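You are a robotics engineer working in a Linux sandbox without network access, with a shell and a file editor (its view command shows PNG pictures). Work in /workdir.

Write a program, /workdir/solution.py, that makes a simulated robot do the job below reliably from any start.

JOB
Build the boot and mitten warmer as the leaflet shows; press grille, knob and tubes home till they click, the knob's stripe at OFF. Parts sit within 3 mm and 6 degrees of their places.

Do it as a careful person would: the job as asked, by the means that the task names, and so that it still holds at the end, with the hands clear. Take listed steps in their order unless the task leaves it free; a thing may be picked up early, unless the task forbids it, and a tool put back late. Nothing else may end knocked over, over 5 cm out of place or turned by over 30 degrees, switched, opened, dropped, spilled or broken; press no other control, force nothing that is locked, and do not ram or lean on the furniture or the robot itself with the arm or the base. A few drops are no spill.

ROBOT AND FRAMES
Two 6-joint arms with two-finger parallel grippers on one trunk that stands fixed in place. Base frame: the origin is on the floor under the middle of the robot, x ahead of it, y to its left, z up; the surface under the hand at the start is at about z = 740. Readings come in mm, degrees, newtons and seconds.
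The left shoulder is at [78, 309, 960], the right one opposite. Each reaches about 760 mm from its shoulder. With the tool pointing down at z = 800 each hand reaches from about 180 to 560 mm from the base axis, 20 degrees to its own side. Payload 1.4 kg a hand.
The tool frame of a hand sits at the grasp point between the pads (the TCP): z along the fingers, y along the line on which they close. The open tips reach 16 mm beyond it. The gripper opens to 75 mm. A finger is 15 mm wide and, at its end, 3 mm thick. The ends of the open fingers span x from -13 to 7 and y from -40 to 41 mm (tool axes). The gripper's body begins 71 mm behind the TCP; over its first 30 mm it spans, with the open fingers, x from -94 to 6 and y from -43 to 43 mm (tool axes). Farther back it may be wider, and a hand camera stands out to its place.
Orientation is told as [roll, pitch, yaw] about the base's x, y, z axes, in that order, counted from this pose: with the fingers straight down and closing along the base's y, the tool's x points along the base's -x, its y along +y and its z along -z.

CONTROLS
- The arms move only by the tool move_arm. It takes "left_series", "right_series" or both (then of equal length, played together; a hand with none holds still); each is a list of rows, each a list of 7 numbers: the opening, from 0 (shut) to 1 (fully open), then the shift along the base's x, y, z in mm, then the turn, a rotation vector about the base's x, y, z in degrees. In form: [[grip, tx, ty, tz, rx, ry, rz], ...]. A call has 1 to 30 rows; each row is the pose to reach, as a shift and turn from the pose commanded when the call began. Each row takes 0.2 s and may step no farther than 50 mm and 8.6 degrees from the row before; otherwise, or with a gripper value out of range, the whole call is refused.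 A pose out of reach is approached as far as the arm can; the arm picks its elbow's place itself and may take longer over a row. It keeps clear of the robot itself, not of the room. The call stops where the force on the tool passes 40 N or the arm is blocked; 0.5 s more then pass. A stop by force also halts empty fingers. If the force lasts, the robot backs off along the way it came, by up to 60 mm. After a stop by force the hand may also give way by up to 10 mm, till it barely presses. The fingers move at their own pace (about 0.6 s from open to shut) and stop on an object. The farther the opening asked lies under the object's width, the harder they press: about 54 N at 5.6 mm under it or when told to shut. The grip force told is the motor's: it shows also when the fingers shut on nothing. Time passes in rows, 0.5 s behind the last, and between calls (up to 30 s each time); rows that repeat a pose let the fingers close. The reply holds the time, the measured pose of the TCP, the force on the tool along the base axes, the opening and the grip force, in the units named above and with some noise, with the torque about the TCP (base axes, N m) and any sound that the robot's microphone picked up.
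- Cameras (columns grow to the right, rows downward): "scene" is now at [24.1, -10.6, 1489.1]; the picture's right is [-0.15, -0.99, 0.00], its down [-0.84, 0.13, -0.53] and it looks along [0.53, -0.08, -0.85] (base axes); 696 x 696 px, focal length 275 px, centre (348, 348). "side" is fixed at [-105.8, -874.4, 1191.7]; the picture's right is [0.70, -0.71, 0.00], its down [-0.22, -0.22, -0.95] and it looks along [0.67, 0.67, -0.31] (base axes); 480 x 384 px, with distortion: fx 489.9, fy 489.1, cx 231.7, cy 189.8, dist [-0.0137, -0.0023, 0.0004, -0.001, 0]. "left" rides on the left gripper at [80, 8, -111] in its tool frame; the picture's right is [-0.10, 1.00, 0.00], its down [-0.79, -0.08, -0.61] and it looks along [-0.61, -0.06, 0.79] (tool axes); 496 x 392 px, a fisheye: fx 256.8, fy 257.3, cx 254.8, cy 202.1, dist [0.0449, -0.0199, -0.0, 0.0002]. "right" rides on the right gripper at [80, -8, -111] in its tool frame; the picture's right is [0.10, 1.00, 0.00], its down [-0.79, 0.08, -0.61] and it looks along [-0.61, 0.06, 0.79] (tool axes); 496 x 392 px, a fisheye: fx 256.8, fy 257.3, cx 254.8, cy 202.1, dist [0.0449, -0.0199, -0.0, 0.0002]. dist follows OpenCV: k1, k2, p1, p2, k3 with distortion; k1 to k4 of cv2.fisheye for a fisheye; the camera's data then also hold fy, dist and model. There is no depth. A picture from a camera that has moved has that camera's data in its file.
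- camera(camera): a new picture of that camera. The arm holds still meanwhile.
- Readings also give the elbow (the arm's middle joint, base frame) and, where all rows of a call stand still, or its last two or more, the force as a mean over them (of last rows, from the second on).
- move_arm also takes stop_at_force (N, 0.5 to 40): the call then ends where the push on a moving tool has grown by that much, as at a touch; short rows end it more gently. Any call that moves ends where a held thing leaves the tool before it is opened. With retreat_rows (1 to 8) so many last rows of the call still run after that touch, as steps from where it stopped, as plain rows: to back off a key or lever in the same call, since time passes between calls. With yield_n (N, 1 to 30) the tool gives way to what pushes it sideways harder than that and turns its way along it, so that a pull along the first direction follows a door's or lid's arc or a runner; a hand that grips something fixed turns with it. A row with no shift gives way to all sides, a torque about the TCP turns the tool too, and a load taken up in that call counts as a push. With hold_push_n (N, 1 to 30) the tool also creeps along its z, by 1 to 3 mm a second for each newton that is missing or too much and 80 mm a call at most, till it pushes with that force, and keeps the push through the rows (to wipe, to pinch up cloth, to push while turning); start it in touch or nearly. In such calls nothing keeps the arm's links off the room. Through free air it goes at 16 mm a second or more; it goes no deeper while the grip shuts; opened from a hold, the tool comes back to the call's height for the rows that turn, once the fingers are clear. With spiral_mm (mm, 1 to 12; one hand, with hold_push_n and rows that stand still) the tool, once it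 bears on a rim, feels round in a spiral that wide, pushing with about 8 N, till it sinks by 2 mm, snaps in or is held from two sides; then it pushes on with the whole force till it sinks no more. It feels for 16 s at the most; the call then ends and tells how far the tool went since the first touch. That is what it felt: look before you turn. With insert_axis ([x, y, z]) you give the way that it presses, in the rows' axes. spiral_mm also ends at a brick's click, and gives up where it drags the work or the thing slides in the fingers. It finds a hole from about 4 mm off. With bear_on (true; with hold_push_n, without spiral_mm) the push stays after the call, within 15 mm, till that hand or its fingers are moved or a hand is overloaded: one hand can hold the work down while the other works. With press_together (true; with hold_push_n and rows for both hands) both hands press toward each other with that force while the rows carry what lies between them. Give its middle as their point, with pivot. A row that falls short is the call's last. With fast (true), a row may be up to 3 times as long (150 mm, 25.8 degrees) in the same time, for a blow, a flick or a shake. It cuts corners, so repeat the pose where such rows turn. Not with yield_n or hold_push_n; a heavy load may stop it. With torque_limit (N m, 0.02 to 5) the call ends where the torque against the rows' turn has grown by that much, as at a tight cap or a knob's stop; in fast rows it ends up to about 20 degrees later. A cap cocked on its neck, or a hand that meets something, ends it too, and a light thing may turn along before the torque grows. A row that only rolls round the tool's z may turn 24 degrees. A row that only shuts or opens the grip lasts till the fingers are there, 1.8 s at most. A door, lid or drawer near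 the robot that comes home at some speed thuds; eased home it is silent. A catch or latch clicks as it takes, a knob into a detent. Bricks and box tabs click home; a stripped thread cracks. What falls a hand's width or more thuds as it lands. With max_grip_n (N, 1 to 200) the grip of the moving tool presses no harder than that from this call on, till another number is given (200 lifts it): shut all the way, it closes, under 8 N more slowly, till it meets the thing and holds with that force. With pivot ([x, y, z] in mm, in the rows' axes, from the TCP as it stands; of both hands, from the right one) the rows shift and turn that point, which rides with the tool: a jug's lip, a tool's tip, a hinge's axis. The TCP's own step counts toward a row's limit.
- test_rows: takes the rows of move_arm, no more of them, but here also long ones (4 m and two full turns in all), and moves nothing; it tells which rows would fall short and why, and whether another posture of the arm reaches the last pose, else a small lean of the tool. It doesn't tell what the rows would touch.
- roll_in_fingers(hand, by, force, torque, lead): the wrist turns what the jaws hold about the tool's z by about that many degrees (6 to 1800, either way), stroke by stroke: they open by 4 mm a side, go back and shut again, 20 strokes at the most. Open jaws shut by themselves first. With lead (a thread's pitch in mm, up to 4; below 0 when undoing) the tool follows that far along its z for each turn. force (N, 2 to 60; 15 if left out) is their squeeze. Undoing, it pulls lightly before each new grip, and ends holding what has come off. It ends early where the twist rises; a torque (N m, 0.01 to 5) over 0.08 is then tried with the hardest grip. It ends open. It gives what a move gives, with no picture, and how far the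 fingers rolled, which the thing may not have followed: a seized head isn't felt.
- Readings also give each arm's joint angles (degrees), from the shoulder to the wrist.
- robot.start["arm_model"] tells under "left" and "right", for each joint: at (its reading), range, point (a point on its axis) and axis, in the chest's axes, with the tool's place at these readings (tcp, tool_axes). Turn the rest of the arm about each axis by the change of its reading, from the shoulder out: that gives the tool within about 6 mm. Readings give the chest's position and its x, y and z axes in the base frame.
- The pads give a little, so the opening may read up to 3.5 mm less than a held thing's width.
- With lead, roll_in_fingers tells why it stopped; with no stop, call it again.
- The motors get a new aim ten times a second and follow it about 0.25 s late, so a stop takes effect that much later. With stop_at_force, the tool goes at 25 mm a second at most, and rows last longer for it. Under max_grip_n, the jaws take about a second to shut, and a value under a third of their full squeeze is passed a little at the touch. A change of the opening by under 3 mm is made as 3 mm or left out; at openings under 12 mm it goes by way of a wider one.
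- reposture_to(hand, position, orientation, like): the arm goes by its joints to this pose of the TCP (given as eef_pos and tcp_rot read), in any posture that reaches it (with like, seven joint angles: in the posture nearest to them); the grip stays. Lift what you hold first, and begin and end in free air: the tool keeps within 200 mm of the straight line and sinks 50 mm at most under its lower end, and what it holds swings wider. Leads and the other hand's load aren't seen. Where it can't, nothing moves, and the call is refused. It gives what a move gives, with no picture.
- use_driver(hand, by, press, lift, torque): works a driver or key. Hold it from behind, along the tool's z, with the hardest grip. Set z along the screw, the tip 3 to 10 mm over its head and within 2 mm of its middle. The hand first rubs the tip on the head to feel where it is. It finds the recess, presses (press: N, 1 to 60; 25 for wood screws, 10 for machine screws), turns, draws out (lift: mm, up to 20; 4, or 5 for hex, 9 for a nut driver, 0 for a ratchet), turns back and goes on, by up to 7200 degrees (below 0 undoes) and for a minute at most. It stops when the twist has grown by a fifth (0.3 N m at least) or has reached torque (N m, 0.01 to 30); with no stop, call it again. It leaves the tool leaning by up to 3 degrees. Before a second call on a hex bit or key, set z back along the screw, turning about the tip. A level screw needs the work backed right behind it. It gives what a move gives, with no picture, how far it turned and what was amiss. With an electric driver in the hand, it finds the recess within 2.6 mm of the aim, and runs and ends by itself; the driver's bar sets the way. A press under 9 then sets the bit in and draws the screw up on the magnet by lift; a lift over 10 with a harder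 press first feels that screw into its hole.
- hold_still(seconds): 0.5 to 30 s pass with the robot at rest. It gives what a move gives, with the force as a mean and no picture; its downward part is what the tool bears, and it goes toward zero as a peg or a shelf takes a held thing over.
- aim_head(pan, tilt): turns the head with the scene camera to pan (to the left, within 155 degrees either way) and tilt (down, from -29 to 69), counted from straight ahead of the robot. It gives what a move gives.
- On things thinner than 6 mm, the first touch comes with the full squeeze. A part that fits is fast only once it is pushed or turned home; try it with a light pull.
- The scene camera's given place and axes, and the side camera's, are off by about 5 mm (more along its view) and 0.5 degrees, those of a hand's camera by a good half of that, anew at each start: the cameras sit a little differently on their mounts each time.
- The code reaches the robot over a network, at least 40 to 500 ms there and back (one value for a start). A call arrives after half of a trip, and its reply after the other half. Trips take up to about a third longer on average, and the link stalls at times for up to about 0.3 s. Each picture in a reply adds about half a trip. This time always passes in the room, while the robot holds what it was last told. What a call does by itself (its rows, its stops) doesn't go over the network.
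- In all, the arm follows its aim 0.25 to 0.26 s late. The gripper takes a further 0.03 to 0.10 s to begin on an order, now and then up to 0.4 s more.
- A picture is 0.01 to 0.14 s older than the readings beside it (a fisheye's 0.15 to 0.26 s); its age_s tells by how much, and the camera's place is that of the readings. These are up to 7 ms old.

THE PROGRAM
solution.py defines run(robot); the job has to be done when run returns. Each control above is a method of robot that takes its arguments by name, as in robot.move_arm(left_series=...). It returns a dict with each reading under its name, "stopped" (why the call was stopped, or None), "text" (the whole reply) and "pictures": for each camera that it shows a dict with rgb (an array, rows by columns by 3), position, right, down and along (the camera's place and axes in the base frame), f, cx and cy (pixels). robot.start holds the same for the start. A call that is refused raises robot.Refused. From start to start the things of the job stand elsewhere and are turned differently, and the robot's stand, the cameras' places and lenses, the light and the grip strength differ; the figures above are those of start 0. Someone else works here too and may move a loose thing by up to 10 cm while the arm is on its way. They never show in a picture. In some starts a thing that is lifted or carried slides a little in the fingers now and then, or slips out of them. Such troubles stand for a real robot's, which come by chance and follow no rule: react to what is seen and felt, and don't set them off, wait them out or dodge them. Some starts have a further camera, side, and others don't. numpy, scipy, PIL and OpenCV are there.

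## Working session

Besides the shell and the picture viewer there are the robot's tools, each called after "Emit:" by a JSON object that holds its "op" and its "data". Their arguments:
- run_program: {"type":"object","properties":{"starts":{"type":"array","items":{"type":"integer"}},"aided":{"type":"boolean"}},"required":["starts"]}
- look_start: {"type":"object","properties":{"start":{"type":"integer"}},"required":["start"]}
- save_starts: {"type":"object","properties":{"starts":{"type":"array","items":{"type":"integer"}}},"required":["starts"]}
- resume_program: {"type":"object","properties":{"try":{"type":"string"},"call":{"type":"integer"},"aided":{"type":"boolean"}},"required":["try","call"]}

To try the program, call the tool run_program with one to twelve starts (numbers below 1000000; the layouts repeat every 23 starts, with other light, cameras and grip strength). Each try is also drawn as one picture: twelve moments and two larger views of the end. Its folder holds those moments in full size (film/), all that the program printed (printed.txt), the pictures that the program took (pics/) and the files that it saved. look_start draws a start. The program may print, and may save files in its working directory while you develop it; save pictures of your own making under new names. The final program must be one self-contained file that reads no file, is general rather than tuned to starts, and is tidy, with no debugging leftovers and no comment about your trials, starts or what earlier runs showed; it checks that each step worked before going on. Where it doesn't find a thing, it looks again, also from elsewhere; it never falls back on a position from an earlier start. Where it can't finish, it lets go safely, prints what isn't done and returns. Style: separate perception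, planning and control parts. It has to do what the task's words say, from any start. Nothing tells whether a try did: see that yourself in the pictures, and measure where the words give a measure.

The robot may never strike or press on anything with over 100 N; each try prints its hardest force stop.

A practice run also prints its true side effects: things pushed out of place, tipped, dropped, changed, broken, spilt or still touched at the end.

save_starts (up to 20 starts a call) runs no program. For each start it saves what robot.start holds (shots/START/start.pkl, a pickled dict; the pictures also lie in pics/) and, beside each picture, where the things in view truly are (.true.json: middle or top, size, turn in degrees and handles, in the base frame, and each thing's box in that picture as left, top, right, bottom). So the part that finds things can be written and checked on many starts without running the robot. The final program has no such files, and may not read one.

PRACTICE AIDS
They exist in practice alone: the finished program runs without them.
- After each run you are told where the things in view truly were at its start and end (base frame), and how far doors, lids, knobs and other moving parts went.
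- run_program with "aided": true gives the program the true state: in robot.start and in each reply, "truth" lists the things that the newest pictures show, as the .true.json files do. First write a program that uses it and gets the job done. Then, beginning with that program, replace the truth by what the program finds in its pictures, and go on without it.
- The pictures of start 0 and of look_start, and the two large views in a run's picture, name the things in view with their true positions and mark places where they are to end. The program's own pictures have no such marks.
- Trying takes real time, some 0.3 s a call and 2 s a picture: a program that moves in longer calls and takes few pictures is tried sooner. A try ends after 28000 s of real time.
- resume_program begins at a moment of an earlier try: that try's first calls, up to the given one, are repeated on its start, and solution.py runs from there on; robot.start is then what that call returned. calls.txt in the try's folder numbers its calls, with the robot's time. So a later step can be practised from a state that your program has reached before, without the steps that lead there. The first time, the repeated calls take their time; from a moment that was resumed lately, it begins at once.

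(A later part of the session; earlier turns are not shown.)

```bash
cd /workdir; cat src/g_planning.py; cat dev/ed.py; cat dev/harness.py
```

```text
# ======================================================================================
# Planning: how to take a part, where to put it down, and the way there
# ======================================================================================

PARKED = np.array([-55, 0, 92, 78, 90, 0]) * DEG
ARM_ROOM = 25.0         # kept around an arm on its way
LOOK_RISE = 30.0        # how far over a part the hand stops to look at it
SEAT_RISE = 12.0        # how far over the rim of its seat a part stops to be looked at


def rising(tool):
    """The way up from a grasp that leads along the pads."""
    closing = tool[..., :3, 1]
    return unit(UP - closing * closing[..., 2:])


def risen(tool, by):
    return shift(by * rising(tool)) @ tool


def hand_gaps(side, tools, openings, solids, growth=0.03):
    """Clearances of the hand, whose parts count as larger the farther back they are."""
    centres, radii = hand_balls(side, openings)
    radii = radii + np.clip(-growth * centres[..., 2], 0, 3)
    return clearance(apply(tools, centres), radii, solids, 20.0)


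class Grasps:
    """The ways in which the hand fits on a kind of part: tool poses in the part's frame.

    Makeshift grasps, with the fingertips or askew, only serve to move it to a better place.
    """

    def __init__(self, kind, makeshift):
        if kind in TUBES:
            rows = [grid(np.arange(-90, 91, 6), kind.holds, 0, 0, 0)]
            more = grid(np.r_[-90:-41:12, 42:91:12], kind.holds[::2], 0, [0, -18, 18, -36, 36], [3, 6])
        else:
            spins = np.arange(0, 360, 7.5) if kind is KNOB else 0
            tilts = np.arange(-40, 61, 5) if kind is KNOB else np.r_[-40:40:5, 40:91:2.5]
            rows = [grid(tilts, kind.holds, spins, 0, 0)]
            more = grid(tilts[tilts > 30], kind.holds[-2:], spins, 0, 5)
        tilt, hold, spin, skew, short = np.concatenate(rows + [more] * makeshift, 1)
        poses = (shift(0, 0, hold) @ turn(0, skew * DEG) @ tool_pose(spin * DEG, tilt * DEG)
                 @ shift(0, 0, -PINCH[2] - short))
        openings = (kind.width + 26 * np.abs(np.sin(skew * DEG))) / np.cos(skew * DEG) + 12 - short / 2
        gaps = np.min([hand_gaps(side, poses, openings, kind.solids(np.eye(4)), 0)
                       for side in MIRROR], 0)
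        costs = (4 / (gaps.clip(0) + 1) + (0.02 if kind in TUBES else 0.08) * (hold - hold.min())
                 + (short > 0) * (5 + short / 2 + np.abs(skew) / 6))
        flips = turn(0, [0, np.pi] if kind in TUBES else [0])
        self.kind, self.poses = kind, (flips[:, None] @ poses[gaps > 2]).reshape(-1, 4, 4)
        self.openings, self.costs, self.sure = (np.tile(values[gaps > 2], len(flips))
                                                for values in (openings, costs, short == 0))


@dataclass(eq=False)
class Stop:
    """A pose at which a part rests, and what it costs to have a hand on it there."""
    pose: np.ndarray
    seat: Seat = None
    costs: np.ndarray = None        # by hand and grasp
    frames: np.ndarray = None       # the best of the poses that look the same, by hand and grasp
    checked: bool = False           # against the things around it


@dataclass
class Move:
    """One hand takes a part, seen as lying at `start`, to `goal`."""
    part: Thing
    cost: float
    side: str
    grasp: np.ndarray               # the tool's pose in the part's frame
    opening: float                  # the least with which the fingers pass the part
    sure: bool
    start: np.ndarray
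    goal: np.ndarray
    seat: Seat


class GraspPlanner:
    RELAY_COST = 2.5
    HIGH_COST = 14.0

    def __init__(self, world, calibration):
        self.world, self.calibration = world, calibration
        self.grasps = cache(Grasps)
        self.failures = []          # tool poses at which something went wrong

    @staticmethod
    def alike(kind):
        """The turns of a part that leave it looking the same."""
        return turn(2, np.arange(0, 1 if kind is KNOB else 360, 7.5) * DEG)

    # ---- one hand on one part ----

    def obstacles(self, part):
        return [TABLE] + self.world.solids([part])

    def rate(self, side, tools, openings, sure, seat, solids):
        """The cost of having the hand at each of some poses on a part; inf where it cannot.

        With a makeshift grasp the hand may roll farther, and may brush against things.
        With no solids given, only the table is minded, and that roughly.
        """
        costs = np.full(len(tools), np.inf)
        rise = seat.depth + SEAT_RISE if seat else LOOK_RISE
        lean, roll = (np.pi - lean_of(tools)) / DEG, np.abs(tools[:, 2, 1])
        k = np.flatnonzero((lean < 78) & (roll < np.where(sure, 0.52, 0.75)))
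        k = k[joint_margin(solve_joints(side, tools[k])) > -8]
        q = self.calibration.joints(side, tools[k])
        margin = np.minimum(joint_margin(q),
                            joint_margin(self.calibration.joints(side, risen(tools[k], rise))))
        k, q, margin = k[margin > 1], q[margin > 1], margin[margin > 1]
        openings, slack = (np.broadcast_to(values, len(tools))[k]
                           for values in (openings, np.where(sure, 0, 3)))
        lowest = apply(tools[k], [(7, 0, 16), (-7, 0, 16), (95, 0, -112)])[..., 2].min(1)
        gaps = np.minimum(lowest - TABLE_HEIGHT - (openings / 2 + 3) * roll[k], 20)
        if solids and len(k):
            gaps = clearance(*self.calibration.link_balls(side, q), solids + TRUNK) - 10
            for height in (seat.recess if seat else 0, rise):
                free = gaps + slack > 1.5
                gaps[free] = np.minimum(gaps[free], hand_gaps(
                    side, risen(tools[k[free]], height), openings[free], solids))
        leaning = ((lean[k] - 10) / 45) ** 2 * (1.0 if seat else 0.3)
        if seat:
            leaning += ((lean[k] - 54).clip(0) / 8) ** 2
        tightness = np.where(gaps > 1.5, 10 / gaps.clip(1), 10 - 2 * gaps)
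        costs[k] = np.where(gaps + slack > 1.5, tightness + 4 / margin + leaning + 4 * roll[k] ** 2,
                            np.inf)
        for failure in self.failures if len(k) else ():
            apart = difference(failure, tools[k]) / np.repeat([25, 15 * DEG], 3)
            costs[k] += 4 * np.exp(-0.5 * (apart ** 2).sum(1))
        return costs

    def assess(self, grasps, stop, solids):
        frames = stop.pose @ self.alike(grasps.kind)
        tools = (frames[:, None] @ grasps.poses).reshape(-1, 4, 4)
        openings, sure = np.tile(grasps.openings, len(frames)), np.tile(grasps.sure, len(frames))
        costs = np.array([self.rate(side, tools, openings, sure, stop.seat, solids)
                          for side in MIRROR])
        if solids and not stop.seat:
            k = np.flatnonzero(np.isfinite(costs).any(0))
            eyes = origin(risen(tools[k], LOOK_RISE) @ nominal_camera("left"))
            costs[:, k] += 3 * np.any([solid.hides(origin(stop.pose), eyes, 0) for solid in solids], 0)
        costs = costs.reshape(2, len(frames), -1)
        stop.costs, stop.frames = costs.min(1) + grasps.costs / 2, frames[costs.argmin(1)]
        stop.checked = solids is not None
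        if stop.seat:
            stop.costs[:, ~grasps.sure] = np.inf
        return stop

    def widest_opening(self, side, part, tool, least):
        """An opening that leaves the fingers more room around a part, if its neighbours allow."""
        openings = np.minimum(least + np.array([0, 3, 6, 9]), FULL_OPENING)
        gaps = hand_gaps(side, tool, openings, self.obstacles(part))
        return openings[gaps >= min(gaps[0] - 0.5, 4)].max()

    def place_for(self, side, part, grasp, stops):
        """The best pose for a part, held as it is, at one of some stops; or None."""
        solids, best = self.obstacles(part), (np.inf, None)
        for stop in stops:
            frames = stop.pose @ self.alike(part.shape)
            costs = self.rate(side, frames @ grasp, part.shape.width + 9, False, stop.seat, solids)
            best = min(best, (costs.min(), frames[costs.argmin()]), key=lambda option: option[0])
        return best[1]

    # ---- sequences of moves ----

    def relay_stops(self, part):
        """Free places on the table where a part can be put down and taken anew."""
        kind = part.shape
        lying = kind in TUBES or lean_of(part.pose) > 40 * DEG
        reach = kind.length / 2 if lying else kind.radius
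        spots = self.world.spots(np.array([[280, -500], [640, 500]]), 20, reach + 45)
        spots[:, 2] = TABLE_HEIGHT + 8
        x, y = spots[:, :2].T
        room = clearance(spots[:, None], reach, self.world.solids([part]), 70.0)
        chosen = []
        for k in np.argsort(-room + 0.05 * np.hypot(x - 400, y)):
            if room[k] > 18 and all(np.linalg.norm(spots[k] - spots[j]) > 95 for j in chosen):
                chosen.append(k)
        stances = []
        if kind not in TUBES:
            stances += list(kind.standing() @ turn(2, np.arange(0, 360 if kind is KNOB else 1, 45) * DEG))
        if lying and kind.length > 2 * kind.radius:
            stances += list(kind.lying(np.arange(0, 360, 30) * DEG))
        return [Stop(shift(x[k], y[k], 0) @ stance) for k in chosen[:14] for stance in stances]

    def seat_stops(self, grasps, seats, solids):
        """Stops at some seats; one that would hamper the filling of another costs more."""
        def ease(stop):
            return np.sort(stop.costs.min(0)[grasps.sure].clip(0, 20))[:grasps.sure.sum() // 2].mean()

        stops = [self.assess(grasps, Stop(self.world.goal(seat), seat), solids) for seat in seats]
        harms = [sum(ease(self.assess(grasps, Stop(other.pose, other.seat),
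                                      solids + grasps.kind.solids(stop.pose))) - ease(other)
                     for other in stops if other is not stop) for stop in stops]
        for stop, harm in zip(stops, harms):
            stop.costs += 1.5 * (harm - min(harms))
        return stops

    def cheapest_chain(self, first, relays, ends):
        """The cheapest list of stops from the first to an end, over two relays at most."""
        def step(a, b):
            return (a.costs + b.costs).min()

        chains = [(0.0, [first])]
        best = (np.inf, None)
        for _ in range(3):
            for (cost, chain), end in itertools.product(chains, ends):
                best = min(best, (cost + step(chain[-1], end), chain + [end]), key=lambda c: c[0])
            chains = [min(((cost + step(chain[-1], relay) + self.RELAY_COST, chain + [relay])
                           for cost, chain in chains), key=lambda c: c[0], default=(np.inf, None))
                      for relay in relays]
            chains = sorted((c for c in chains if c[0] < best[0]), key=lambda c: c[0])[:40]
        return best

    def chain_move(self, part, seats, grasps):
        """The first move of the best way into one of some seats, or, with none, to a free place."""
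        solids = self.obstacles(part)
        first = self.assess(grasps, Stop(part.pose), solids)
        if not np.isfinite(first.costs).any():
            return None
        ends = self.seat_stops(grasps, seats, solids)
        cost, chain = self.cheapest_chain(first, [], ends)
        least = first.costs.min() + min((end.costs.min() for end in ends), default=0)
        if cost > least + self.RELAY_COST + 3:
            relays = [self.assess(grasps, stop, None) for stop in self.relay_stops(part)
                      if np.linalg.norm(origin(stop.pose) - origin(part.pose)) > (0 if seats else 100)]
            while True:
                cost, chain = self.cheapest_chain(first, *((relays, ends) if seats else ([], relays)))
                unchecked = [stop for stop in chain or () if not stop.checked]
                if not unchecked:
                    break
                self.assess(grasps, unchecked[0], solids)
        return chain and self.move_between(part, cost, grasps, first, chain[1])

    @staticmethod
    def move_between(part, cost, grasps, first, second):
        hand, k = np.unravel_index((first.costs + second.costs).argmin(), first.costs.shape)
        return Move(part, cost, list(MIRROR)[hand], grasps.poses[k], grasps.openings[k],
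                    grasps.sure[k], first.frames[hand, k], second.frames[hand, k], second.seat)

    def next_move(self, parts, seats):
        """The best first move that gets one of some parts nearer to a seat; None if there is none."""
        moves = []
        for makeshift in (False, True):
            if all(move.cost > self.HIGH_COST for move in moves):
                moves += filter(None, (self.chain_move(part, seats, self.grasps(part.shape, makeshift))
                                       for part in parts))
        return min(moves, key=lambda move: move.cost, default=None)

    def clearing_move(self, part):
        """A move that takes the nearest loose neighbour, if it can be had, away from a part."""
        centres, radii = part.shape.balls()

        def gap(other):
            return clearance(apply(part.pose, centres), radii, other.shape.solids(other.pose), 99.0)

        others = [other for other in self.world.loose() if other is not part and other.pose is not None]
        moves = (self.next_move([other], []) for other in sorted(others, key=gap) if gap(other) < 70)
        return next(filter(None, moves), None)

    def righting_move(self, part):
        """A grasp on a part in its seat, with which to press or turn it; None if there is none."""
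        grasps, goal = self.grasps(part.shape, False), self.world.goal(part.seat)
        first, second = (self.assess(grasps, Stop(pose, part.seat), self.obstacles(part))
                         for pose in (spun_like(goal, part.pose), goal))
        cost = (first.costs + second.costs).min()
        return self.move_between(part, cost, grasps, first, second) if np.isfinite(cost) else None


class PathPlanner:
    def __init__(self, world, calibration):
        self.world, self.calibration = world, calibration
        self.random = np.random.default_rng(0)

    # ---- ways through the air ----

    def arm_gaps(self, side, q, opening, load):
        """Clearances of a whole arm in several postures; the load is a part and its grasp."""
        centres, radii = hand_balls(side, opening)
        solids = [TABLE] + TRUNK + self.world.solids([load[0]] if load else [])
        if load:
            inner, sizes = load[0].shape.balls()
            centres, radii = np.r_[centres, apply(inverse(load[1]), inner)], np.r_[radii, sizes]
        hand = apply(self.calibration.tool(side, q), centres)
        return np.minimum(clearance(hand, radii, solids, 70.0),
                          clearance(*self.calibration.link_balls(side, q), solids, 70.0))

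    @staticmethod
    def travel_of(q0, q1):
        """Roughly how far, in mm, the hand gets between postures."""
        return np.linalg.norm((q1 - q0) * [550, 450, 400, 280, 220, 130], axis=-1)

    def postures_along(self, q0, q1):
< truncated lines 300-311 >
...ulate(fine, 1),
                          np.minimum(gaps, ARM_ROOM) - 0.05 * lengths, -np.inf)
        way, last = np.unravel_index(merits.argmax(), merits.shape)
        return [q] + list(postures[way, 1:last + 1])

    def route(self, side, start, goal, opening, load=None):
        """Postures along a free way between two, and the clearance at each; or None."""
        out, back = (self.escape(side, q, opening, load) for q in (start, goal))
        ends = np.array([out[-1], back[-1]])
        end_gaps = self.arm_gaps(side, ends, opening, load)

        def is_free(room, q0, q1):
            q = self.postures_along(q0, q1)
            needed = (end_gaps - 1.5 + 0.12 * self.travel_of(q[:, None], ends)).min(1)
            return (self.arm_gaps(side, q, opening, load) > np.minimum(needed, room)).all()

        for room in ARM_ROOM / np.array([1, 2, 4]):
            corners = list(ends) if is_free(room, *ends) else self.explore(*ends, partial(is_free, room))
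            if corners:
                corners = out[:-1] + corners + back[-2::-1]
                q = np.concatenate([self.postures_along(a, b) for a, b in zip(corners, corners[1:])])
                return q, self.arm_gaps(side, q, opening, load)
        return None

    def explore(self, start, goal, is_free):
        """Grows random trees from both postures until they meet; returns the way's corners."""
        trees = [[[start]], [[goal]]]
        for attempt in range(300):
            mine, other = trees[attempt % 2], trees[1 - attempt % 2]
            aim = mine[0][0] + self.random.uniform(0, 0.6) * (other[0][0] - mine[0][0])
            aim = aim + self.random.normal([0, -22, 3, 10, 0, 0], [15, 15, 18, 18, 15, 20]) * DEG
            aim = np.clip(aim, JOINT_LOW + 5 * DEG, JOINT_HIGH - 5 * DEG)
            branch = min(mine, key=lambda way: self.travel_of(way[-1], aim))
            share = min(1, self.random.uniform(40, 250) / self.travel_of(branch[-1], aim))
            new = branch[-1] + share * (aim - branch[-1])
            if is_free(branch[-1], new):
                mine.append(branch + [new])
                meeting = min(other, key=lambda way: self.travel_of(way[-1], new))
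                if is_free(new, meeting[-1]):
                    way = mine[-1] + meeting[::-1]
                    return self.shortened(way[::-1] if attempt % 2 else way, is_free)
        return None

    @staticmethod
    def shortened(way, is_free):
        corners, k = [way[0]], 0
        while k < len(way) - 1:
            k = next(j for j in range(len(way) - 1, k, -1) if j == k + 1 or is_free(way[k], way[j]))
            corners.append(way[k])
        return corners

    # ---- places to look from ----

    def viewpoints(self, side, target, distances, room, off_axis=14):
        """Free postures from which the hand's camera has a point in the open half of its view."""
        heading, tilt, roll, distance = grid(np.arange(-140, 141, 20), np.arange(-38, 63, 11),
                                             [-25, 0, 25], distances)
        sight = nominal_camera(side) @ turn(0, off_axis * DEG) @ shift(0, 0, distance)
        tools = turn(2, heading * DEG) @ turn(0, roll * DEG) @ tool_pose(0, tilt * DEG)
        tools = shift(target - origin(tools @ sight)) @ tools
        q = self.calibration.joints(side, tools)
        q = q[joint_margin(q) > 5]
        return q[self.arm_gaps(side, q, FULL_OPENING, None) > room] if len(q) else q

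    def viewpoint(self, side, thing, near, unlike=()):
        """A posture, near a given one, with a clear and steep view of a thing; or None.

        It keeps away from the postures in `unlike`, and the hand stays over all loose parts.
        """
        target = origin(thing.pose)
        q = self.viewpoints(side, target, (220, 260, 310), 45)
        q = q[origin(self.calibration.tool(side, q))[:, 2] > TABLE_HEIGHT + 110] if len(q) else q
        if not len(q):
            return None
        eyes = origin(self.calibration.hand_camera(side, q, 0))
        costs = (0.5 * self.travel_of(q, near) + 400 * (1 - unit(eyes - target)[:, 2])
                 + np.linalg.norm(eyes - target, axis=1))
        for other in unlike:
            costs += 400 * np.exp(-(self.travel_of(q, other) / 150) ** 2)
        points = np.concatenate([solid.corners()[::3] for solid in thing.shape.solids(thing.pose)])
        solids = self.world.solids([thing])
        best = np.argsort(costs)[:40]
        hidden = [np.any([solid.hides(eye, points, -1) for solid in solids], 0).mean()
                  for eye in eyes[best]]
        return q[best[(costs[best] + 500 * np.array(hidden)).argmin()]]

    def side_view(self, side, tube, near, unlike):
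        """A posture with a close view of both ends of a tube from the side; or None."""
        target = origin(tube.pose)
        q = np.concatenate([self.viewpoints(side, target, (135, 150, 165, 180, 200, 230), 16, angle)
                            for angle in (14, 27)])
        if not len(q):
            return None
        cameras = self.calibration.hand_camera(side, q, 0)
        way = origin(cameras) - target
        ends = apply(inverse(cameras) @ tube.pose, np.outer([-1, 1], UP) * (tube.shape.length / 2 + 6))
        off_middle = np.abs(np.arctan2(ends[..., 1], ends[..., 2]) / DEG + 20.5).max(1)
        costs = (np.linalg.norm(way, axis=1) + 100 * (1 - unit(way)[:, 2])
                 + 100 * np.abs(unit(way) @ tube.pose[:3, 2]) + 0.05 * self.travel_of(q, near)
                 + 40 * (off_middle - 18).clip(0))
        for other in unlike:
            costs += 100 * np.exp(-(self.travel_of(q, other) / 100) ** 2)
        return q[costs.argmin()]
def sub(f,a,b,n=1):
    f=f if '/' in f else [x for x in __import__('glob').glob('/workdir/src/*.py') if x.split('/')[-1].startswith(f)][0]
    s=open(f).read();assert s.count(a)>=1,(f,a);assert n==0 or s.count(a)==n,(f,a,s.count(a));open(f,'w').write(s.replace(a,b))
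def cut(f,a,b,new):
    """replace from the start of a up to (not including) b"""
    f=f if '/' in f else [x for x in __import__('glob').glob('/workdir/src/*.py') if x.split('/')[-1].startswith(f)][0]
    s=open(f).read();assert s.count(a)==1,(f,a,s.count(a));i=s.index(a);j=s.index(b,i+len(a)) if b else len(s);open(f,'w').write(s[:i]+new+s[j:])


# ---------------- development harness ----------------
import pickle,time,sys,traceback,os,io
np.set_printoptions(precision=1,suppress=True,linewidth=220)
RESUME=None;STOP_AFTER=None;OVERLAYS=True
class Spy:
    def __init__(s,robot):
        s.robot=robot;s.start=robot.start;s.Refused=robot.Refused;s.n=0;s.f=open('calls.pkl','wb');pickle.dump(('start',{},robot.start),s.f);s.clock=robot.start['clock'];s.truth={};s.t0=time.time();s.rows=0;s.pics=0
        s.note(robot.start)
    def note(s,r):
        if r.get('truth'): s.seen=r['truth'] if isinstance(r['truth'],list) else r['truth'].get('things',[])
        else: s.seen=[]
        for t in s.seen:
            if t['name']=='blower base': s.truth['base']=t
    def __getattr__(s,name):
        def call(**kw):
            if name=='camera': flush()
            try: r=getattr(s.robot,name)(**kw)
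            except s.Refused as e:
                s.n+=1;pickle.dump((name,kw,str(e)),s.f);log('REFUSED',name,e);raise
            s.n+=1;pickle.dump((name,kw,r),s.f);s.f.flush()
            if 'clock' in r: s.clock=r['clock']
            if name=='camera': s.note(r);s.pics+=1;s.picn=s.n
            if r.get('stopped') or r.get('heard'): log('TEXT',name,r.get('stopped'),r.get('heard'))
            return r
        return call
SPY=None;B=None;DEPTH=[0]
LOGF=open('log.txt','w');_print=print
def log(*a): _print(f"[{SPY.n:3d} {SPY.clock:5.0f}]"+' '*DEPTH[0],*a,flush=True,file=LOGF)
def print(*a,**k): log(*a);_print(f"[{SPY.n} {SPY.clock:.0f}s]",*a,flush=True)
FITS=[]
def note_fit(view,shape,start,f):
    FITS.append((view,shape,start,f,view.pose.copy()))
def _wrap_fit(name,single):
    inner=globals()[name]
    def w(views,shape,start,*a,**k):
        FD[0]+=1
        try: f=inner(views,shape,start,*a,**k)
        finally: FD[0]-=1
        if FD[0]==0: note_fit(views if single else views[-1],shape,start,f)
        return f
    globals()[name]=w
FD=[0]
for _n,_s in (('fit_pose',0),('fit_widely',0),('fit_near_or_far',1)): _wrap_fit(_n,_s)
def nm(shape): return getattr(shape,'name',None) or {id(BASE):'base',id(LEAFLET):'leaflet',id(TUBE_BOARD):'board',id(NOZZLE_RACK):'rack'}.get(id(shape),'fingers')
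def flush():
    if FITS and OVERLAYS:
        v=FITS[-1][0]
        im=cv2.resize((255*(np.clip(v.rgb,0,255)/255.)**.75).astype(np.uint8)[:,:,::-1],None,fx=2,fy=2,interpolation=cv2.INTER_CUBIC);keep=v.pose
        for vv,shape,st,f,pose in FITS:
            if vv is not v: continue
            v.pose=pose
            for T,col in ((st,(0,0,255)),(f.pose,(0,255,0))):
                for u in v.pixels(shape.contours(T,v.eye)[0]):
                    if abs(u).max()<3000: cv2.circle(im,tuple(int(x) for x in np.round((u+.5)*2-.5)),0,col,-1)
        v.pose=keep
        cv2.imwrite(f'v{SPY.picn:03d}.jpg',im if v.fisheye is None else im[::-1,::-1],[1,88])
    FITS.clear()
def fits(shape):
    l=[(st,f) for v,s,st,f,p in FITS if s is shape]
    if not l: return ''
    st,f=l[-1];d=difference(st,f.pose)
    return f"sup {f.support:.2f} vis {f.visible:.2f} moved {np.linalg.norm(d[:3]):.1f}mm {np.linalg.norm(d[3:])/DEG:.1f}d"
def show(T): return 'None' if T is None else f"{origin(T)} lean {lean_of(T)/DEG:.0f}"
TN={'impeller':'fan impeller','grille':'fan grille','knob':'timer knob','cartridge':'charcoal cartridge','short tube':'short air tube','long tube':'long air tube','mitten nozzle':'mitten nozzle','boot nozzle':'boot nozzle'}
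def vs_truth(shape,pose):
    tb=SPY.truth.get('base');c=[t for t in SPY.seen if t['name']==TN.get(getattr(shape,'name',''))]
    if not tb or not c or pose is None or B.world.base.pose is None: return ''
    T=shift(*tb['centre'][:2],795)@turn(2,tb['yaw']*DEG);dyaw=wrap(heading_of(T)-heading_of(B.world.base.pose))
    P=T@inverse(B.world.base.pose)@pose
    t=min(c,key=lambda t:np.linalg.norm(origin(P)-t['centre']))
    out=f"ERR {origin(P)-t['centre']} tilt est {min(lean_of(P),np.pi-lean_of(P))/DEG:.0f} true {t['tilt']}"
    if shape is KNOB: out+=f" yaw err {wrap(heading_of(P)-(t['yaw']+90)*DEG)/DEG:.1f}"
    return out
def trace(cls,name,before=None,after=None):
    inner=getattr(cls,name)
    def w(self,*a,**k):
        t=time.process_time()
        if before: log(name,before(self,*a,**k));DEPTH[0]+=1
        try: r=inner(self,*a,**k)
        finally:
            if before: DEPTH[0]-=1
        if after:
            x=after(self,r,*a,**k);t=time.process_time()-t
            if x is not None: log(name+':',x,f'cpu {t:.0f}s' if t>3 else '')
        return r
    setattr(cls,name,w)
def smove(m):
    if m is None: return 'None'
    a,b=m.start@m.grasp,m.goal@m.grasp
    return f"{m.part.shape.name} {m.side} cost {m.cost:.1f} sure {m.sure} from {origin(m.start).round()} lean {180-lean_of(a)/DEG:.0f} roll {np.degrees(np.arcsin(a[2,1])):.0f} to {m.seat.spot if m.seat else origin(m.goal).round()} lean {180-lean_of(b)/DEG:.0f} hold {origin(m.grasp@shift(PINCH))[2]:.0f} open {m.opening:.0f}"
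def sgrasp(g):
    if g is None: return 'None'
    p=inverse(g);return f"at {origin(p)} ax {np.degrees(np.arctan2(p[0,2],-p[2,2])):.1f} {np.degrees(np.arcsin(p[1,2])):.1f}"
trace(Builder,'calibrate',lambda s,arm:arm.side)
trace(Builder,'survey',lambda s,*a,**k:'',lambda s,r,*a,**k:'lost: '+str([nm(t.shape) for t in s.world.parts+s.world.fixtures if t.pose is None]))
trace(Builder,'supply',lambda s,seats:f"======== {seats[0].kind.name} (real {time.time()-SPY.t0:.0f}s, {SPY.pics} pics)")
trace(Builder,'find_foot',lambda s,*a:'',lambda s,r,arm,t,v:f'odds {t.foot_odds:.1f} axis {t.pose[:3,2].round(1)}')
trace(Thing,'weigh_ends',None,lambda s,r,e:f'{e:.1f}')
for _n in ('put_right','inspect','clear_hands','put_down','look_among','fit','turn_to_off'): trace(Builder,_n,lambda s,*a,**k:'')
trace(Builder,'grip',None,lambda s,r,arm,part,*a:f"width {arm.width} {sgrasp(s.hold.grasp)}")
trace(Builder,'let_go',None,lambda s,r,*a:'')
trace(GraspPlanner,'next_move',None,lambda s,r,*a:smove(r))
trace(GraspPlanner,'righting_move',None,lambda s,r,*a:smove(r))
trace(PathPlanner,'route',None,lambda s,r,side,*a:'NONE' if r is None else (f"{side} {len(r[0])} min gap {r[1].min():.0f}" if r[1].min()<3 or len(r[0])>100 else None))
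SUR=[0]
trace(Calibration,'surprise',None,lambda s,r,*a:SUR.__setitem__(0,r))
trace(Perception,'look',None,lambda s,v,name:f"{name} base {v.shows_base} {fits(BASE)}"+(f" surprise {SUR[0]:.1f}" if v.shows_base else ''))
trace(Perception,'measure',None,lambda s,r,v,t:f"{nm(t.shape)} {r} {fits(t.shape)} {show(t.pose)} {vs_truth(t.shape,t.pose)}")
trace(Perception,'find',None,lambda s,r,v,t,*a:f"{nm(t.shape)} {show(t.pose) if r else False} {vs_truth(t.shape,t.pose)}" if v.fisheye is not None or SPY.pics>1 else None)
trace(Perception,'measure_held',None,lambda s,r,v,p,tool,g:f"{fits(p.shape)} {sgrasp(r)} {vs_truth(p.shape,tool@inverse(g if r is None else r))}")
trace(Perception,'measure_seated',None,lambda s,r,v,p:f"{nm(p.shape)} {r} {fits(p.shape)} lean {lean_of(p.pose)/DEG:.1f} {vs_truth(p.shape,p.pose)}")
trace(Insertion,'steer',None,lambda s,r,aside,stages,**o:f"aim {np.array(aside[:2],float)} F {stages[-1][1]} h {stages[-1][0]:.1f} circ {o.get('circling',0)} -> {s.offset()} w {s.arm.width}")
trace(Insertion,'seek',None,lambda s,r,*a:r)
trace(Insertion,'press',None,lambda s,r,*a:r)
trace(Insertion,'resists_pull',None,lambda s,r,*a:r)
def named(): return {k:v for k,v in globals().items() if isinstance(v,Shape) or (isinstance(v,type) and v.__module__==Shape.__module__)}
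def save(b):
    ids={id(v):k for k,v in named().items()};ids[id(SPY)]='SPY';ids[id(b.grasp_planner.grasps)]='grasps'
    with open(f'state{SPY.n}.pkl','wb') as f:
        p=pickle.Pickler(f);p.persistent_id=lambda o:ids.get(id(o));p.dump(b.__dict__)
def load(b,file):
    objs=dict(named(),SPY=SPY,grasps=b.grasp_planner.grasps)
    class U(pickle.Unpickler):
        def persistent_load(s,k): return objs[k]
    d=U(open(file,'rb')).load()
    def fill(new,fresh):
        for k,v in fresh.__dict__.items(): new.__dict__.setdefault(k,v)
    for k in ('eyes','grasp_planner','path_planner','world','calibration'): fill(d[k],getattr(b,k))
    for s in MIRROR: fill(d['arms'][s],b.arms[s])
    b.__dict__.update(d)
class Enough(BaseException): pass
_next=Builder.next_task
def next_task(self):
    save(self)
    if STOP_AFTER and STOP_AFTER(self): raise Enough
    return _next(self)
Builder.next_task=next_task
def run(robot):
    global SPY,B
    SPY=Spy(robot);SPY.picn=0;B=Builder(SPY)
    if RESUME:
        load(B,RESUME);SPY.n=int(RESUME.split('state')[-1][:-4])
    try: B.build()
    except Enough: pass
    except Exception: print(traceback.format_exc())
    flush();B.finish();print('UNDONE',B.undone(),f"real {time.time()-SPY.t0:.0f}s cpu {time.process_time():.0f}s pics {SPY.pics}")
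```

```bash
cd /workdir; ls runs | tail -20; ls runs/024_start62/*.pkl; awk -v a=340 -v b=520 '{n=substr($0,2,3)+0; if(n>=a&&n<=b)print}' runs/024_start62/log.txt | cut -c1-190 | grep -v "measure:\|look:" | head -120
```

```text
018_start23
018_start24
018_start25
018_start32
018_start34
018_start39
019_start13
019_start4
020_start1
020_start16
021_start1
022_start1
023_start44
023_start55
023_start58
023_start62
024_start44
024_start55
024_start58
024_start62
runs/024_start62/calls.pkl
runs/024_start62/state108.pkl
runs/024_start62/state121.pkl
runs/024_start62/state141.pkl
runs/024_start62/state164.pkl
runs/024_start62/state188.pkl
runs/024_start62/state213.pkl
runs/024_start62/state236.pkl
runs/024_start62/state256.pkl
runs/024_start62/state275.pkl
runs/024_start62/state3.pkl
runs/024_start62/state300.pkl
runs/024_start62/state311.pkl
runs/024_start62/state328.pkl
runs/024_start62/state33.pkl
runs/024_start62/state351.pkl
runs/024_start62/state370.pkl
runs/024_start62/state389.pkl
runs/024_start62/state397.pkl
runs/024_start62/state405.pkl
runs/024_start62/state413.pkl
runs/024_start62/state421.pkl
runs/024_start62/state437.pkl
runs/024_start62/state440.pkl
runs/024_start62/state442.pkl
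runs/024_start62/state66.pkl
runs/024_start62/state84.pkl
[341   754]   measure_held: sup 0.74 vis 0.75 moved 0.9mm 0.9d at [46.  -0.5 43.2] ax -53.0 0.5 ERR [ 2.5  1.5 -0.4] tilt est 1 true 2 
[343   759]   steer: aim [0. 0.] F 3.0 h -1.0 circ 0 -> [ 2.3 -1.5 -0. ] w 30.8 
[344   763]   steer: aim [0. 0.] F 3.0 h -1.0 circ 1.1 -> [  2.9   1.6 -13.3] w 30.8 
[345   765]   steer: aim [2.9 1.6] F 4.0 h -20.0 circ 0 -> [  2.8   3.1 -18.1] w 30.8 
[345   765]   seek: True 
[346   769]   TEXT move_arm stopped in row 12 (right hand): the arm was blocked; the commanded pose is now the measured one snap
[348   772]   steer: aim [2.8 3.1] F 0 h -18.1 circ 0 -> [ -0.6   0.1 -19.7] w 30.8 
[348   772]   press: True 
[350   775]   let_go:  
[351   775]   measure_seated: long tube True sup 0.79 vis 0.43 moved 1.2mm 0.2d lean 0.2 ERR [-0.3  0.9 -0.9] tilt est 0 true 0 
[351   775] supply ======== boot nozzle (real 1049s, 92 pics)
[351   775]  next_move: boot nozzle right cost 2.1 sure True from [ 430. -259.  775.] lean 20 roll -0 to (-111.0, 38.0) lean 20 hold -0 open 57 
[353   780]  next_move: boot nozzle right cost 2.1 sure True from [ 428. -261.  776.] lean 20 roll -0 to (-111.0, 38.0) lean 20 hold -0 open 57 
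[358   791]  grip: width 44.5 at [-0.3  0.   8.3] ax -20.0 -0.0 
[360   793]  measure_held: sup 0.86 vis 0.57 moved 1.2mm 0.5d at [-0.9 -0.3  9.3] ax -19.6 -0.2 ERR [ 1.   0.5 -0.4] tilt est 2 true 1 
[360   793]  fit 
[363   798]   measure_held: sup 0.80 vis 0.57 moved 0.3mm 1.7d at [-0.4 -0.1  8.6] ax -21.7 0.1 ERR [-0.1 -1.7 -0.1] tilt est 2 true 3 
[363   798]   measure_seated: long tube True sup 0.74 vis 0.54 moved 0.2mm 0.2d lean 0.2 ERR [ 0.6 -1.1 -0.5] tilt est 0 true 0 
[365   804]   steer: aim [0. 0.] F 0.8 h -5.0 circ 0 -> [-0.2  0.4 -5.1] w 44.5 
[366   807]   steer: aim [-0.2  0.4] F 1.8 h -17.0 circ 0 -> [  0.4   0.5 -17.9] w 44.1 
[366   807]   seek: True 
[369   811]   let_go:  
[370   811]   measure_seated: boot nozzle True sup 0.73 vis 0.84 moved 0.5mm 0.0d lean 0.2 ERR [-0.3 -1.3  0.3] tilt est 0 true 0 
[370   811] supply ======== boot nozzle (real 1109s, 97 pics)
[370   811]  next_move: boot nozzle right cost 3.8 sure True from [ 434. -436.  774.] lean 55 roll -0 to (111.0, 38.0) lean 55 hold -0 open 57 
[370   811]  route: right 118 min gap 13 
[372   818]  next_move: boot nozzle right cost 3.8 sure True from [ 434. -435.  775.] lean 55 roll 0 to (111.0, 38.0) lean 55 hold -0 open 57 
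[377   830]  grip: width 44.5 at [-0.6  0.   7.7] ax -55.0 0.0 
[379   832]  measure_held: sup 0.86 vis 0.61 moved 0.7mm 0.7d at [-1.1 -0.3  8.2] ax -55.6 0.3 ERR [ 3.3 -1.2  0.8] tilt est 1 true 0 
[379   832]  fit 
[379   832]   route: right 110 min gap 15 
[382   838]   measure_held: sup 0.86 vis 0.61 moved 0.8mm 0.1d at [-1.  -0.   8.5] ax -54.9 -0.1 ERR [ 1.9  0.1 -1.8] tilt est 0 true 0 
[382   838]   measure_seated: long tube True sup 0.94 vis 0.69 moved 1.6mm 0.5d lean 0.5 ERR [ 0.2 -1.4 -1.2] tilt est 0 true 0 
[384   844]   TEXT move_arm None pop
[384   844]   steer: aim [0. 0.] F 0.8 h -5.0 circ 0 -> [-2.7 -1.5 -8.9] w 44.5 
[385   846]   steer: aim [-2.7 -1.5] F 1.8 h -17.0 circ 0 -> [ -1.2  -2.1 -16.7] w 44.5 
[385   846]   seek: True 
[388   851]   let_go:  
[389   851]   measure_seated: boot nozzle True sup 0.70 vis 0.76 moved 1.0mm 0.3d lean 0.5 ERR [-0.1 -1.  -1.4] tilt est 0 true 0 
[389   851] put_right 
[389   851]  righting_move: long tube left cost 27.0 sure True from [673. -33. 842.] lean 72 roll 0 to (111.0, 38.0) lean 72 hold 0 open 44 
[389   851]  route: right 108 min gap 6 
[392   860]  measure_seated: long tube True sup 0.87 vis 0.69 moved 1.1mm 1.0d lean 1.0 ERR [-0.4  0.8 -1.5] tilt est 1 true 0 
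[392   860]  route: left 64 min gap -7 
[395   865]  measure_seated: long tube True sup 0.84 vis 0.78 moved 1.8mm 0.6d lean 0.6 ERR [-0.9  0.3 -0.2] tilt est 1 true 0 
[396   869] Setback: something is in the fingers' way.
[396   869] clear_hands 
[397   870] put_right 
[397   870]  righting_move: long tube left cost 35.1 sure True from [675. -33. 842.] lean 72 roll 0 to (111.0, 38.0) lean 72 hold 0 open 44 
[400   874]  measure_seated: long tube True sup 0.79 vis 0.65 moved 0.6mm 0.2d lean 0.2 ERR [-0.  -0.5 -1.5] tilt est 0 true 0 
[400   874]  route: left 65 min gap -5 
[403   880]  measure_seated: long tube True sup 0.88 vis 0.78 moved 1.1mm 0.7d lean 0.7 ERR [-0.3  0.5 -0.8] tilt est 1 true 0 
[404   884] Setback: something is in the fingers' way.
[404   884] clear_hands 
[405   885] put_right 
[405   885]  righting_move: long tube left cost 43.1 sure True from [674. -34. 842.] lean 72 roll 0 to (111.0, 38.0) lean 72 hold 0 open 44 
[405   885]  route: left 55 min gap 1 
[408   889]  measure_seated: long tube True sup 0.92 vis 0.70 moved 0.6mm 0.5d lean 0.5 ERR [ 0.   0.5 -1.5] tilt est 1 true 0 
[408   889]  route: left 63 min gap -6 
[411   894]  measure_seated: long tube True sup 0.76 vis 0.79 moved 1.2mm 0.5d lean 0.5 ERR [ 0.1  0.6 -0.6] tilt est 1 true 0 
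[412   898] Setback: something is in the fingers' way.
[412   898] clear_hands 
[413   899] put_right 
[413   899]  righting_move: long tube left cost 51.0 sure True from [674. -35. 842.] lean 72 roll 0 to (111.0, 38.0) lean 72 hold 0 open 44 
[413   899]  route: left 54 min gap 1 
[416   903]  measure_seated: long tube True sup 0.88 vis 0.79 moved 1.4mm 0.6d lean 0.6 ERR [ 0.5 -0.9 -0.3] tilt est 1 true 0 
[416   903]  route: left 64 min gap -6 
[419   908]  measure_seated: long tube True sup 0.83 vis 0.79 moved 1.8mm 0.5d lean 0.5 ERR [ 1.2  1.2 -0.6] tilt est 1 true 0 
[420   912] Setback: something is in the fingers' way.
[420   912] clear_hands 
[421   913] put_right 
[421   913]  righting_move: long tube left cost 59.0 sure True from [674. -35. 842.] lean 72 roll -0 to (111.0, 38.0) lean 72 hold 0 open 44 
[421   913]  route: left 55 min gap 1 
[424   917]  measure_seated: long tube True sup 0.86 vis 0.76 moved 2.3mm 1.4d lean 1.4 ERR [-0.5  1.2  0.2] tilt est 1 true 0 
[424   917]  route: left 64 min gap -7 
[427   922]  measure_seated: long tube True sup 0.80 vis 0.78 moved 0.6mm 0.3d lean 0.3 ERR [ 0.9 -0.1 -1.4] tilt est 0 true 0 
[430   929]  grip: width 30.4 at [-3.5  0.   7.3] ax -71.9 -0.0 
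[431   931]  steer: aim [0. 0.] F 2 h -19.7 circ 0 -> [  0.   -0.8 -19.5] w 30.4 
[432   934]  TEXT move_arm stopped in row 11 (left hand): the arm was blocked; the commanded pose is now the measured one snap
[434   936]  steer: aim [ 0.  -0.8] F 0 h -19.5 circ 0 -> [  0.4   0.4 -21.6] w 30.4 
[434   936]  press: True 
[436   940]  let_go:  
[437   940]  measure_seated: long tube True sup 0.83 vis 0.78 moved 2.6mm 1.0d lean 1.0 ERR [ 0.1  2.4 -0.2] tilt est 1 true 0 
[437   940] inspect 
[437   940]  route: left 125 min gap 4 
[440   949]  measure_seated: impeller None sup 0.00 vis 0.00 moved 0.0mm 0.0d lean 0.0 ERR [-0.4  0.3  0. ] tilt est 0 true 0 
[440   949]  measure_seated: grille True sup 1.00 vis 1.00 moved 0.4mm 0.3d lean 0.0 ERR [-0.4  0.3  0.5] tilt est 0 true 0 
[440   949]  measure_seated: knob True sup 0.80 vis 0.93 moved 0.6mm 0.2d lean 0.0 ERR [-0.4 -0.2  0.5] tilt est 0 true 0 yaw err 6.1 
[440   949]  measure_seated: cartridge True sup 0.81 vis 0.53 moved 0.6mm 0.1d lean 0.0 ERR [-0.4 -0.4  0. ] tilt est 0 true 0 
[440   949]  measure_seated: cartridge True sup 0.77 vis 0.53 moved 0.8mm 0.2d lean 0.0 ERR [-0.4 -0.3  0. ] tilt est 0 true 0 
[440   949]  measure_seated: short tube True sup 0.66 vis 0.47 moved 1.4mm 0.9d lean 0.9 ERR [-1.6 -0.7 -0.4] tilt est 1 true 0 
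[440   949]  measure_seated: short tube True sup 0.77 vis 0.50 moved 1.3mm 0.8d lean 0.8 ERR [-1.7 -1.  -0.4] tilt est 1 true 0 
[440   949]  measure_seated: mitten nozzle True sup 1.00 vis 0.25 moved 0.4mm 0.1d lean 0.1 ERR [-0.8  0.6  1. ] tilt est 0 true 0 
[440   949]  measure_seated: mitten nozzle True sup 0.94 vis 0.38 moved 0.3mm 0.2d lean 0.3 ERR [-0.8  0.1  1. ] tilt est 0 true 0 
[440   949]  measure_seated: long tube True sup 0.88 vis 0.65 moved 0.1mm 0.1d lean 0.1 ERR [-0.7  0.1 -0.5] tilt est 0 true 0 
[440   949]  measure_seated: long tube True sup 0.87 vis 0.66 moved 0.5mm 0.1d lean 0.1 ERR [-1.   0.4 -0.5] tilt est 0 true 0 
[440   949]  measure_seated: boot nozzle True sup 0.72 vis 0.56 moved 0.6mm 0.1d lean 0.2 ERR [-0.3 -0.3  0.3] tilt est 0 true 0 
[440   949]  measure_seated: boot nozzle None sup 0.88 vis 0.18 moved 0.8mm 0.2d lean 0.5 ERR [-1.1 -2.  -0.4] tilt est 0 true 0 
[440   949] Setback: the knob is not at OFF.
[440   949] clear_hands 
[440   949] put_right 
[440   949]  righting_move: knob right cost 5.7 sure True from [ 670. -105.  806.] lean 50 roll 0 to (105.0, -34.0) lean 50 hold 7 open 43 
[442   953]  measure_seated: knob True sup 0.97 vis 1.00 moved 0.7mm 0.2d lean 0.0 ERR [-0.4 -0.2  0.5] tilt est 0 true 0 yaw err -0.5 
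[442   953] inspect 
[444   955]  measure_seated: impeller None sup 0.00 vis 0.00 moved 0.0mm 0.0d lean 0.0 ERR [-0.4  0.3  0. ] tilt est 0 true 0 
[444   955]  measure_seated: grille True sup 1.00 vis 0.90 moved 0.4mm 0.1d lean 0.0 ERR [-0.4  0.3  0.5] tilt est 0 true 0 
[444   955]  measure_seated: knob None sup 0.88 vis 0.35 moved 0.5mm 0.1d lean 0.0 ERR [-0.4 -0.2  0.5] tilt est 0 true 0 yaw err -0.5 
[446   957]  measure_seated: knob True sup 0.97 vis 1.00 moved 0.9mm 0.1d lean 0.0 ERR [-0.4 -0.2  0.5] tilt est 0 true 0 yaw err -0.3 
[446   957]  measure_seated: cartridge True sup 0.74 vis 0.55 moved 0.9mm 0.2d lean 0.0 ERR [-0.4 -0.4  0. ] tilt est 0 true 0 
[446   957]  measure_seated: cartridge True sup 0.71 vis 0.57 moved 0.9mm 0.2d lean 0.0 ERR [-0.4 -0.3  0. ] tilt est 0 true 0 
[446   957]  measure_seated: short tube True sup 0.58 vis 0.20 moved 0.9mm 0.5d lean 0.5 ERR [ 0.  -0.3  0. ] tilt est 0 true 0 
[446   957]  measure_seated: short tube True sup 0.61 vis 0.26 moved 0.9mm 0.2d lean 0.2 ERR [-0.4 -1.2 -0. ] tilt est 0 true 0 
[446   957]  measure_seated: mitten nozzle True sup 0.86 vis 0.80 moved 0.6mm 0.3d lean 0.1 ERR [-0.8  0.6  1. ] tilt est 0 true 0 
[446   957]  measure_seated: mitten nozzle True sup 0.90 vis 0.86 moved 0.8mm 0.5d lean 0.3 ERR [-0.8  0.1  1. ] tilt est 0 true 0 
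[446   957]  measure_seated: long tube None sup 0.50 vis 0.19 moved 0.6mm 0.3d lean 0.1 ERR [-0.7  0.1 -0.5] tilt est 0 true 0 
[446   957]  measure_seated: long tube None sup 0.76 vis 0.18 moved 0.0mm 0.3d lean 0.1 ERR [-1.   0.4 -0.5] tilt est 0 true 0 
[446   957]  measure_seated: boot nozzle None sup 0.45 vis 0.17 moved 1.0mm 0.4d lean 0.2 ERR [-0.3 -0.3  0.3] tilt est 0 true 0 
[446   957]  measure_seated: boot nozzle True sup 0.84 vis 0.76 moved 1.9mm 0.5d lean 0.5 ERR [-1.1 -2.  -0.4] tilt est 0 true 0 
[446   957] clear_hands 
[447   961] UNDONE [] real 1308s cpu 61s pics 117
```

```bash
cd /workdir; cat dev/chk.py; cat dev/k2.py; cat dev/full.py; cat build.py; cat dev/smoke.py
```

```text
"""short digest of runs: setbacks, sounds, odd fits, number of seeks, final truth check"""
import sys,re,glob
for pat in sys.argv[1:]:
  for d in sorted(glob.glob(f'/workdir/runs/{pat}*')):
    L=open(d+'/log.txt').read().splitlines();print('==',d.split('/')[-1],L[-1][:150])
    print('   seeks',sum('seek: True' in l for l in L),'failed',sum('seek: False' in l for l in L),'circles',sum(bool(re.search(r'circ [0-9]\.',l)) for l in L),'relays',sum(l.strip().endswith('put_down') for l in L),'blocked',sum('was blocked' in l for l in L))
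    for l in L:
        m=re.search(r'base True sup ([0-9.]+).*surprise ([0-9.]+)',l)
        odd=m and (float(m[1])<.7 or float(m[2])>6)
        g=re.search(r'min gap (-?\d+)',l)
        e=re.search(r'measure\w*:.*(True|sup).*ERR \[([^\]]*)\]',l)
        big=e and 'False' not in l and max(abs(float(x)) for x in e[2].split())>(4 if 'held' in l or 'seated' in l else 9)
        if odd or big or (g and int(g[1])<0) or any(k in l for k in('Setback','pop','thud','REFUSED','seek: False','press: False','Traceback','NONE','put_right','turn_to','force')) or ('TEXT' in l and 'snap' not in l): print('  ',l[:190])
RESUME='/workdir/runs/020_start1/state86.pkl'
_build=Builder.build
def build(self):
    knob=[p for p in self.world.parts if p.shape is KNOB][0]
    move=self.grasp_planner.righting_move(knob);arm=self.arms[move.side]
    self.reach_for(move)
    T=knob.pose@turn(2,25*DEG)@self.hold.grasp
    arm.steer([(T,0,8),(T,0,4)])
    arm.relax();self.let_go(knob.pose,knob.seat);self.confirm(arm,knob)
    _build(self)
Builder.build=build
STOP_AFTER=lambda b:'knob' not in b.undone()

import glob,sys
src=''.join(open(f).read() for f in sorted(glob.glob('/workdir/src/[a-z]_*.py')))
open('/workdir/dev/core.py','w').write(src)
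if len(sys.argv)>1:
    extra='' if sys.argv[1]=='final' else ''.join(open(f).read() for f in ['/workdir/dev/harness.py']+sys.argv[1:])
    open('/workdir/solution.py','w').write(src+extra)
"""feeds a recorded run's replies to the present code for as long as the calls agree in kind"""
from util import *
import traceback
class End(BaseException): pass
class R:
    class Refused(Exception): pass
    def __init__(s,C): s.C=C;s.start=C[0][2];s.n=0
    def __getattr__(s,name):
        def call(**kw):
            s.n+=1
            if s.n>=len(s.C) or s.n>int(sys.argv[2]) or s.C[s.n][0]!=name or set(kw)!=set(s.C[s.n][1]): raise End
            return s.C[s.n][2]
        return call
r=R(calls(sys.argv[1]));b=Builder(r)
try: b.build()
except End: pass
print('agreed up to call',r.n,'undone',len(b.undone()))
```

```bash
cd /workdir; grep -h "^\[.*\]   measure_seated" runs/019*/log.txt runs/020*/log.txt runs/024*/log.txt | awk '{for(i=1;i<=NF;i++) if($i=="True"||$i=="False"||$i=="None") print $i}' | sort | uniq -c; grep -h "measure_seated.*False" runs/019*/log.txt runs/020*/log.txt runs/024*/log.txt | cut -c1-170; grep -h -B1 "press: " runs/019*/log.txt runs/020*/log.txt runs/024*/log.txt | grep -c "press: True"; grep -h "steer.*F 2[17]" runs/019*/log.txt runs/020*/log.txt runs/024*/log.txt | awk '{for(i=1;i<=NF;i++) if($i=="F") print $(i+1)}' | sort | uniq -c; grep -h "TEXT" runs/0*/log.txt | sed 's/.*TEXT//' | sed 's/row [0-9]*/row/' | sort | uniq -c
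```

```text
      4 False
     12 None
    110 True
[114   250]   measure_seated: knob False sup 0.04 vis 1.00 moved 1.3mm 0.1d lean 0.0 ERR [75.6 14.8  1.5] tilt est 0 true 0 yaw err -87.0 
[116   253]   measure_seated: knob False sup 0.12 vis 1.00 moved 0.7mm 0.0d lean 0.0 ERR [75.6 14.8  1.5] tilt est 0 true 0 yaw err -87.0 
[118   254]   measure_seated: knob False sup 0.08 vis 1.00 moved 1.8mm 0.2d lean 0.0 ERR [75.6 14.8  1.5] tilt est 0 true 0 yaw err -87.0 
[137   280]   measure_seated: cartridge False sup 0.28 vis 1.00 moved 0.6mm 0.2d lean 0.0 ERR [-0.3 -0.6  0. ] tilt est 0 true 0 
46
     33 21.0
      2 27.0
      4  move_arm None pop
     31  move_arm None snap
      8  move_arm stopped in row (left hand): the arm was blocked; the commanded pose is now the measured one snap
      3  move_arm stopped in row (right hand): the arm was blocked; the commanded pose is now the measured one None
      8  move_arm stopped in row (right hand): the arm was blocked; the commanded pose is now the measured one snap
```

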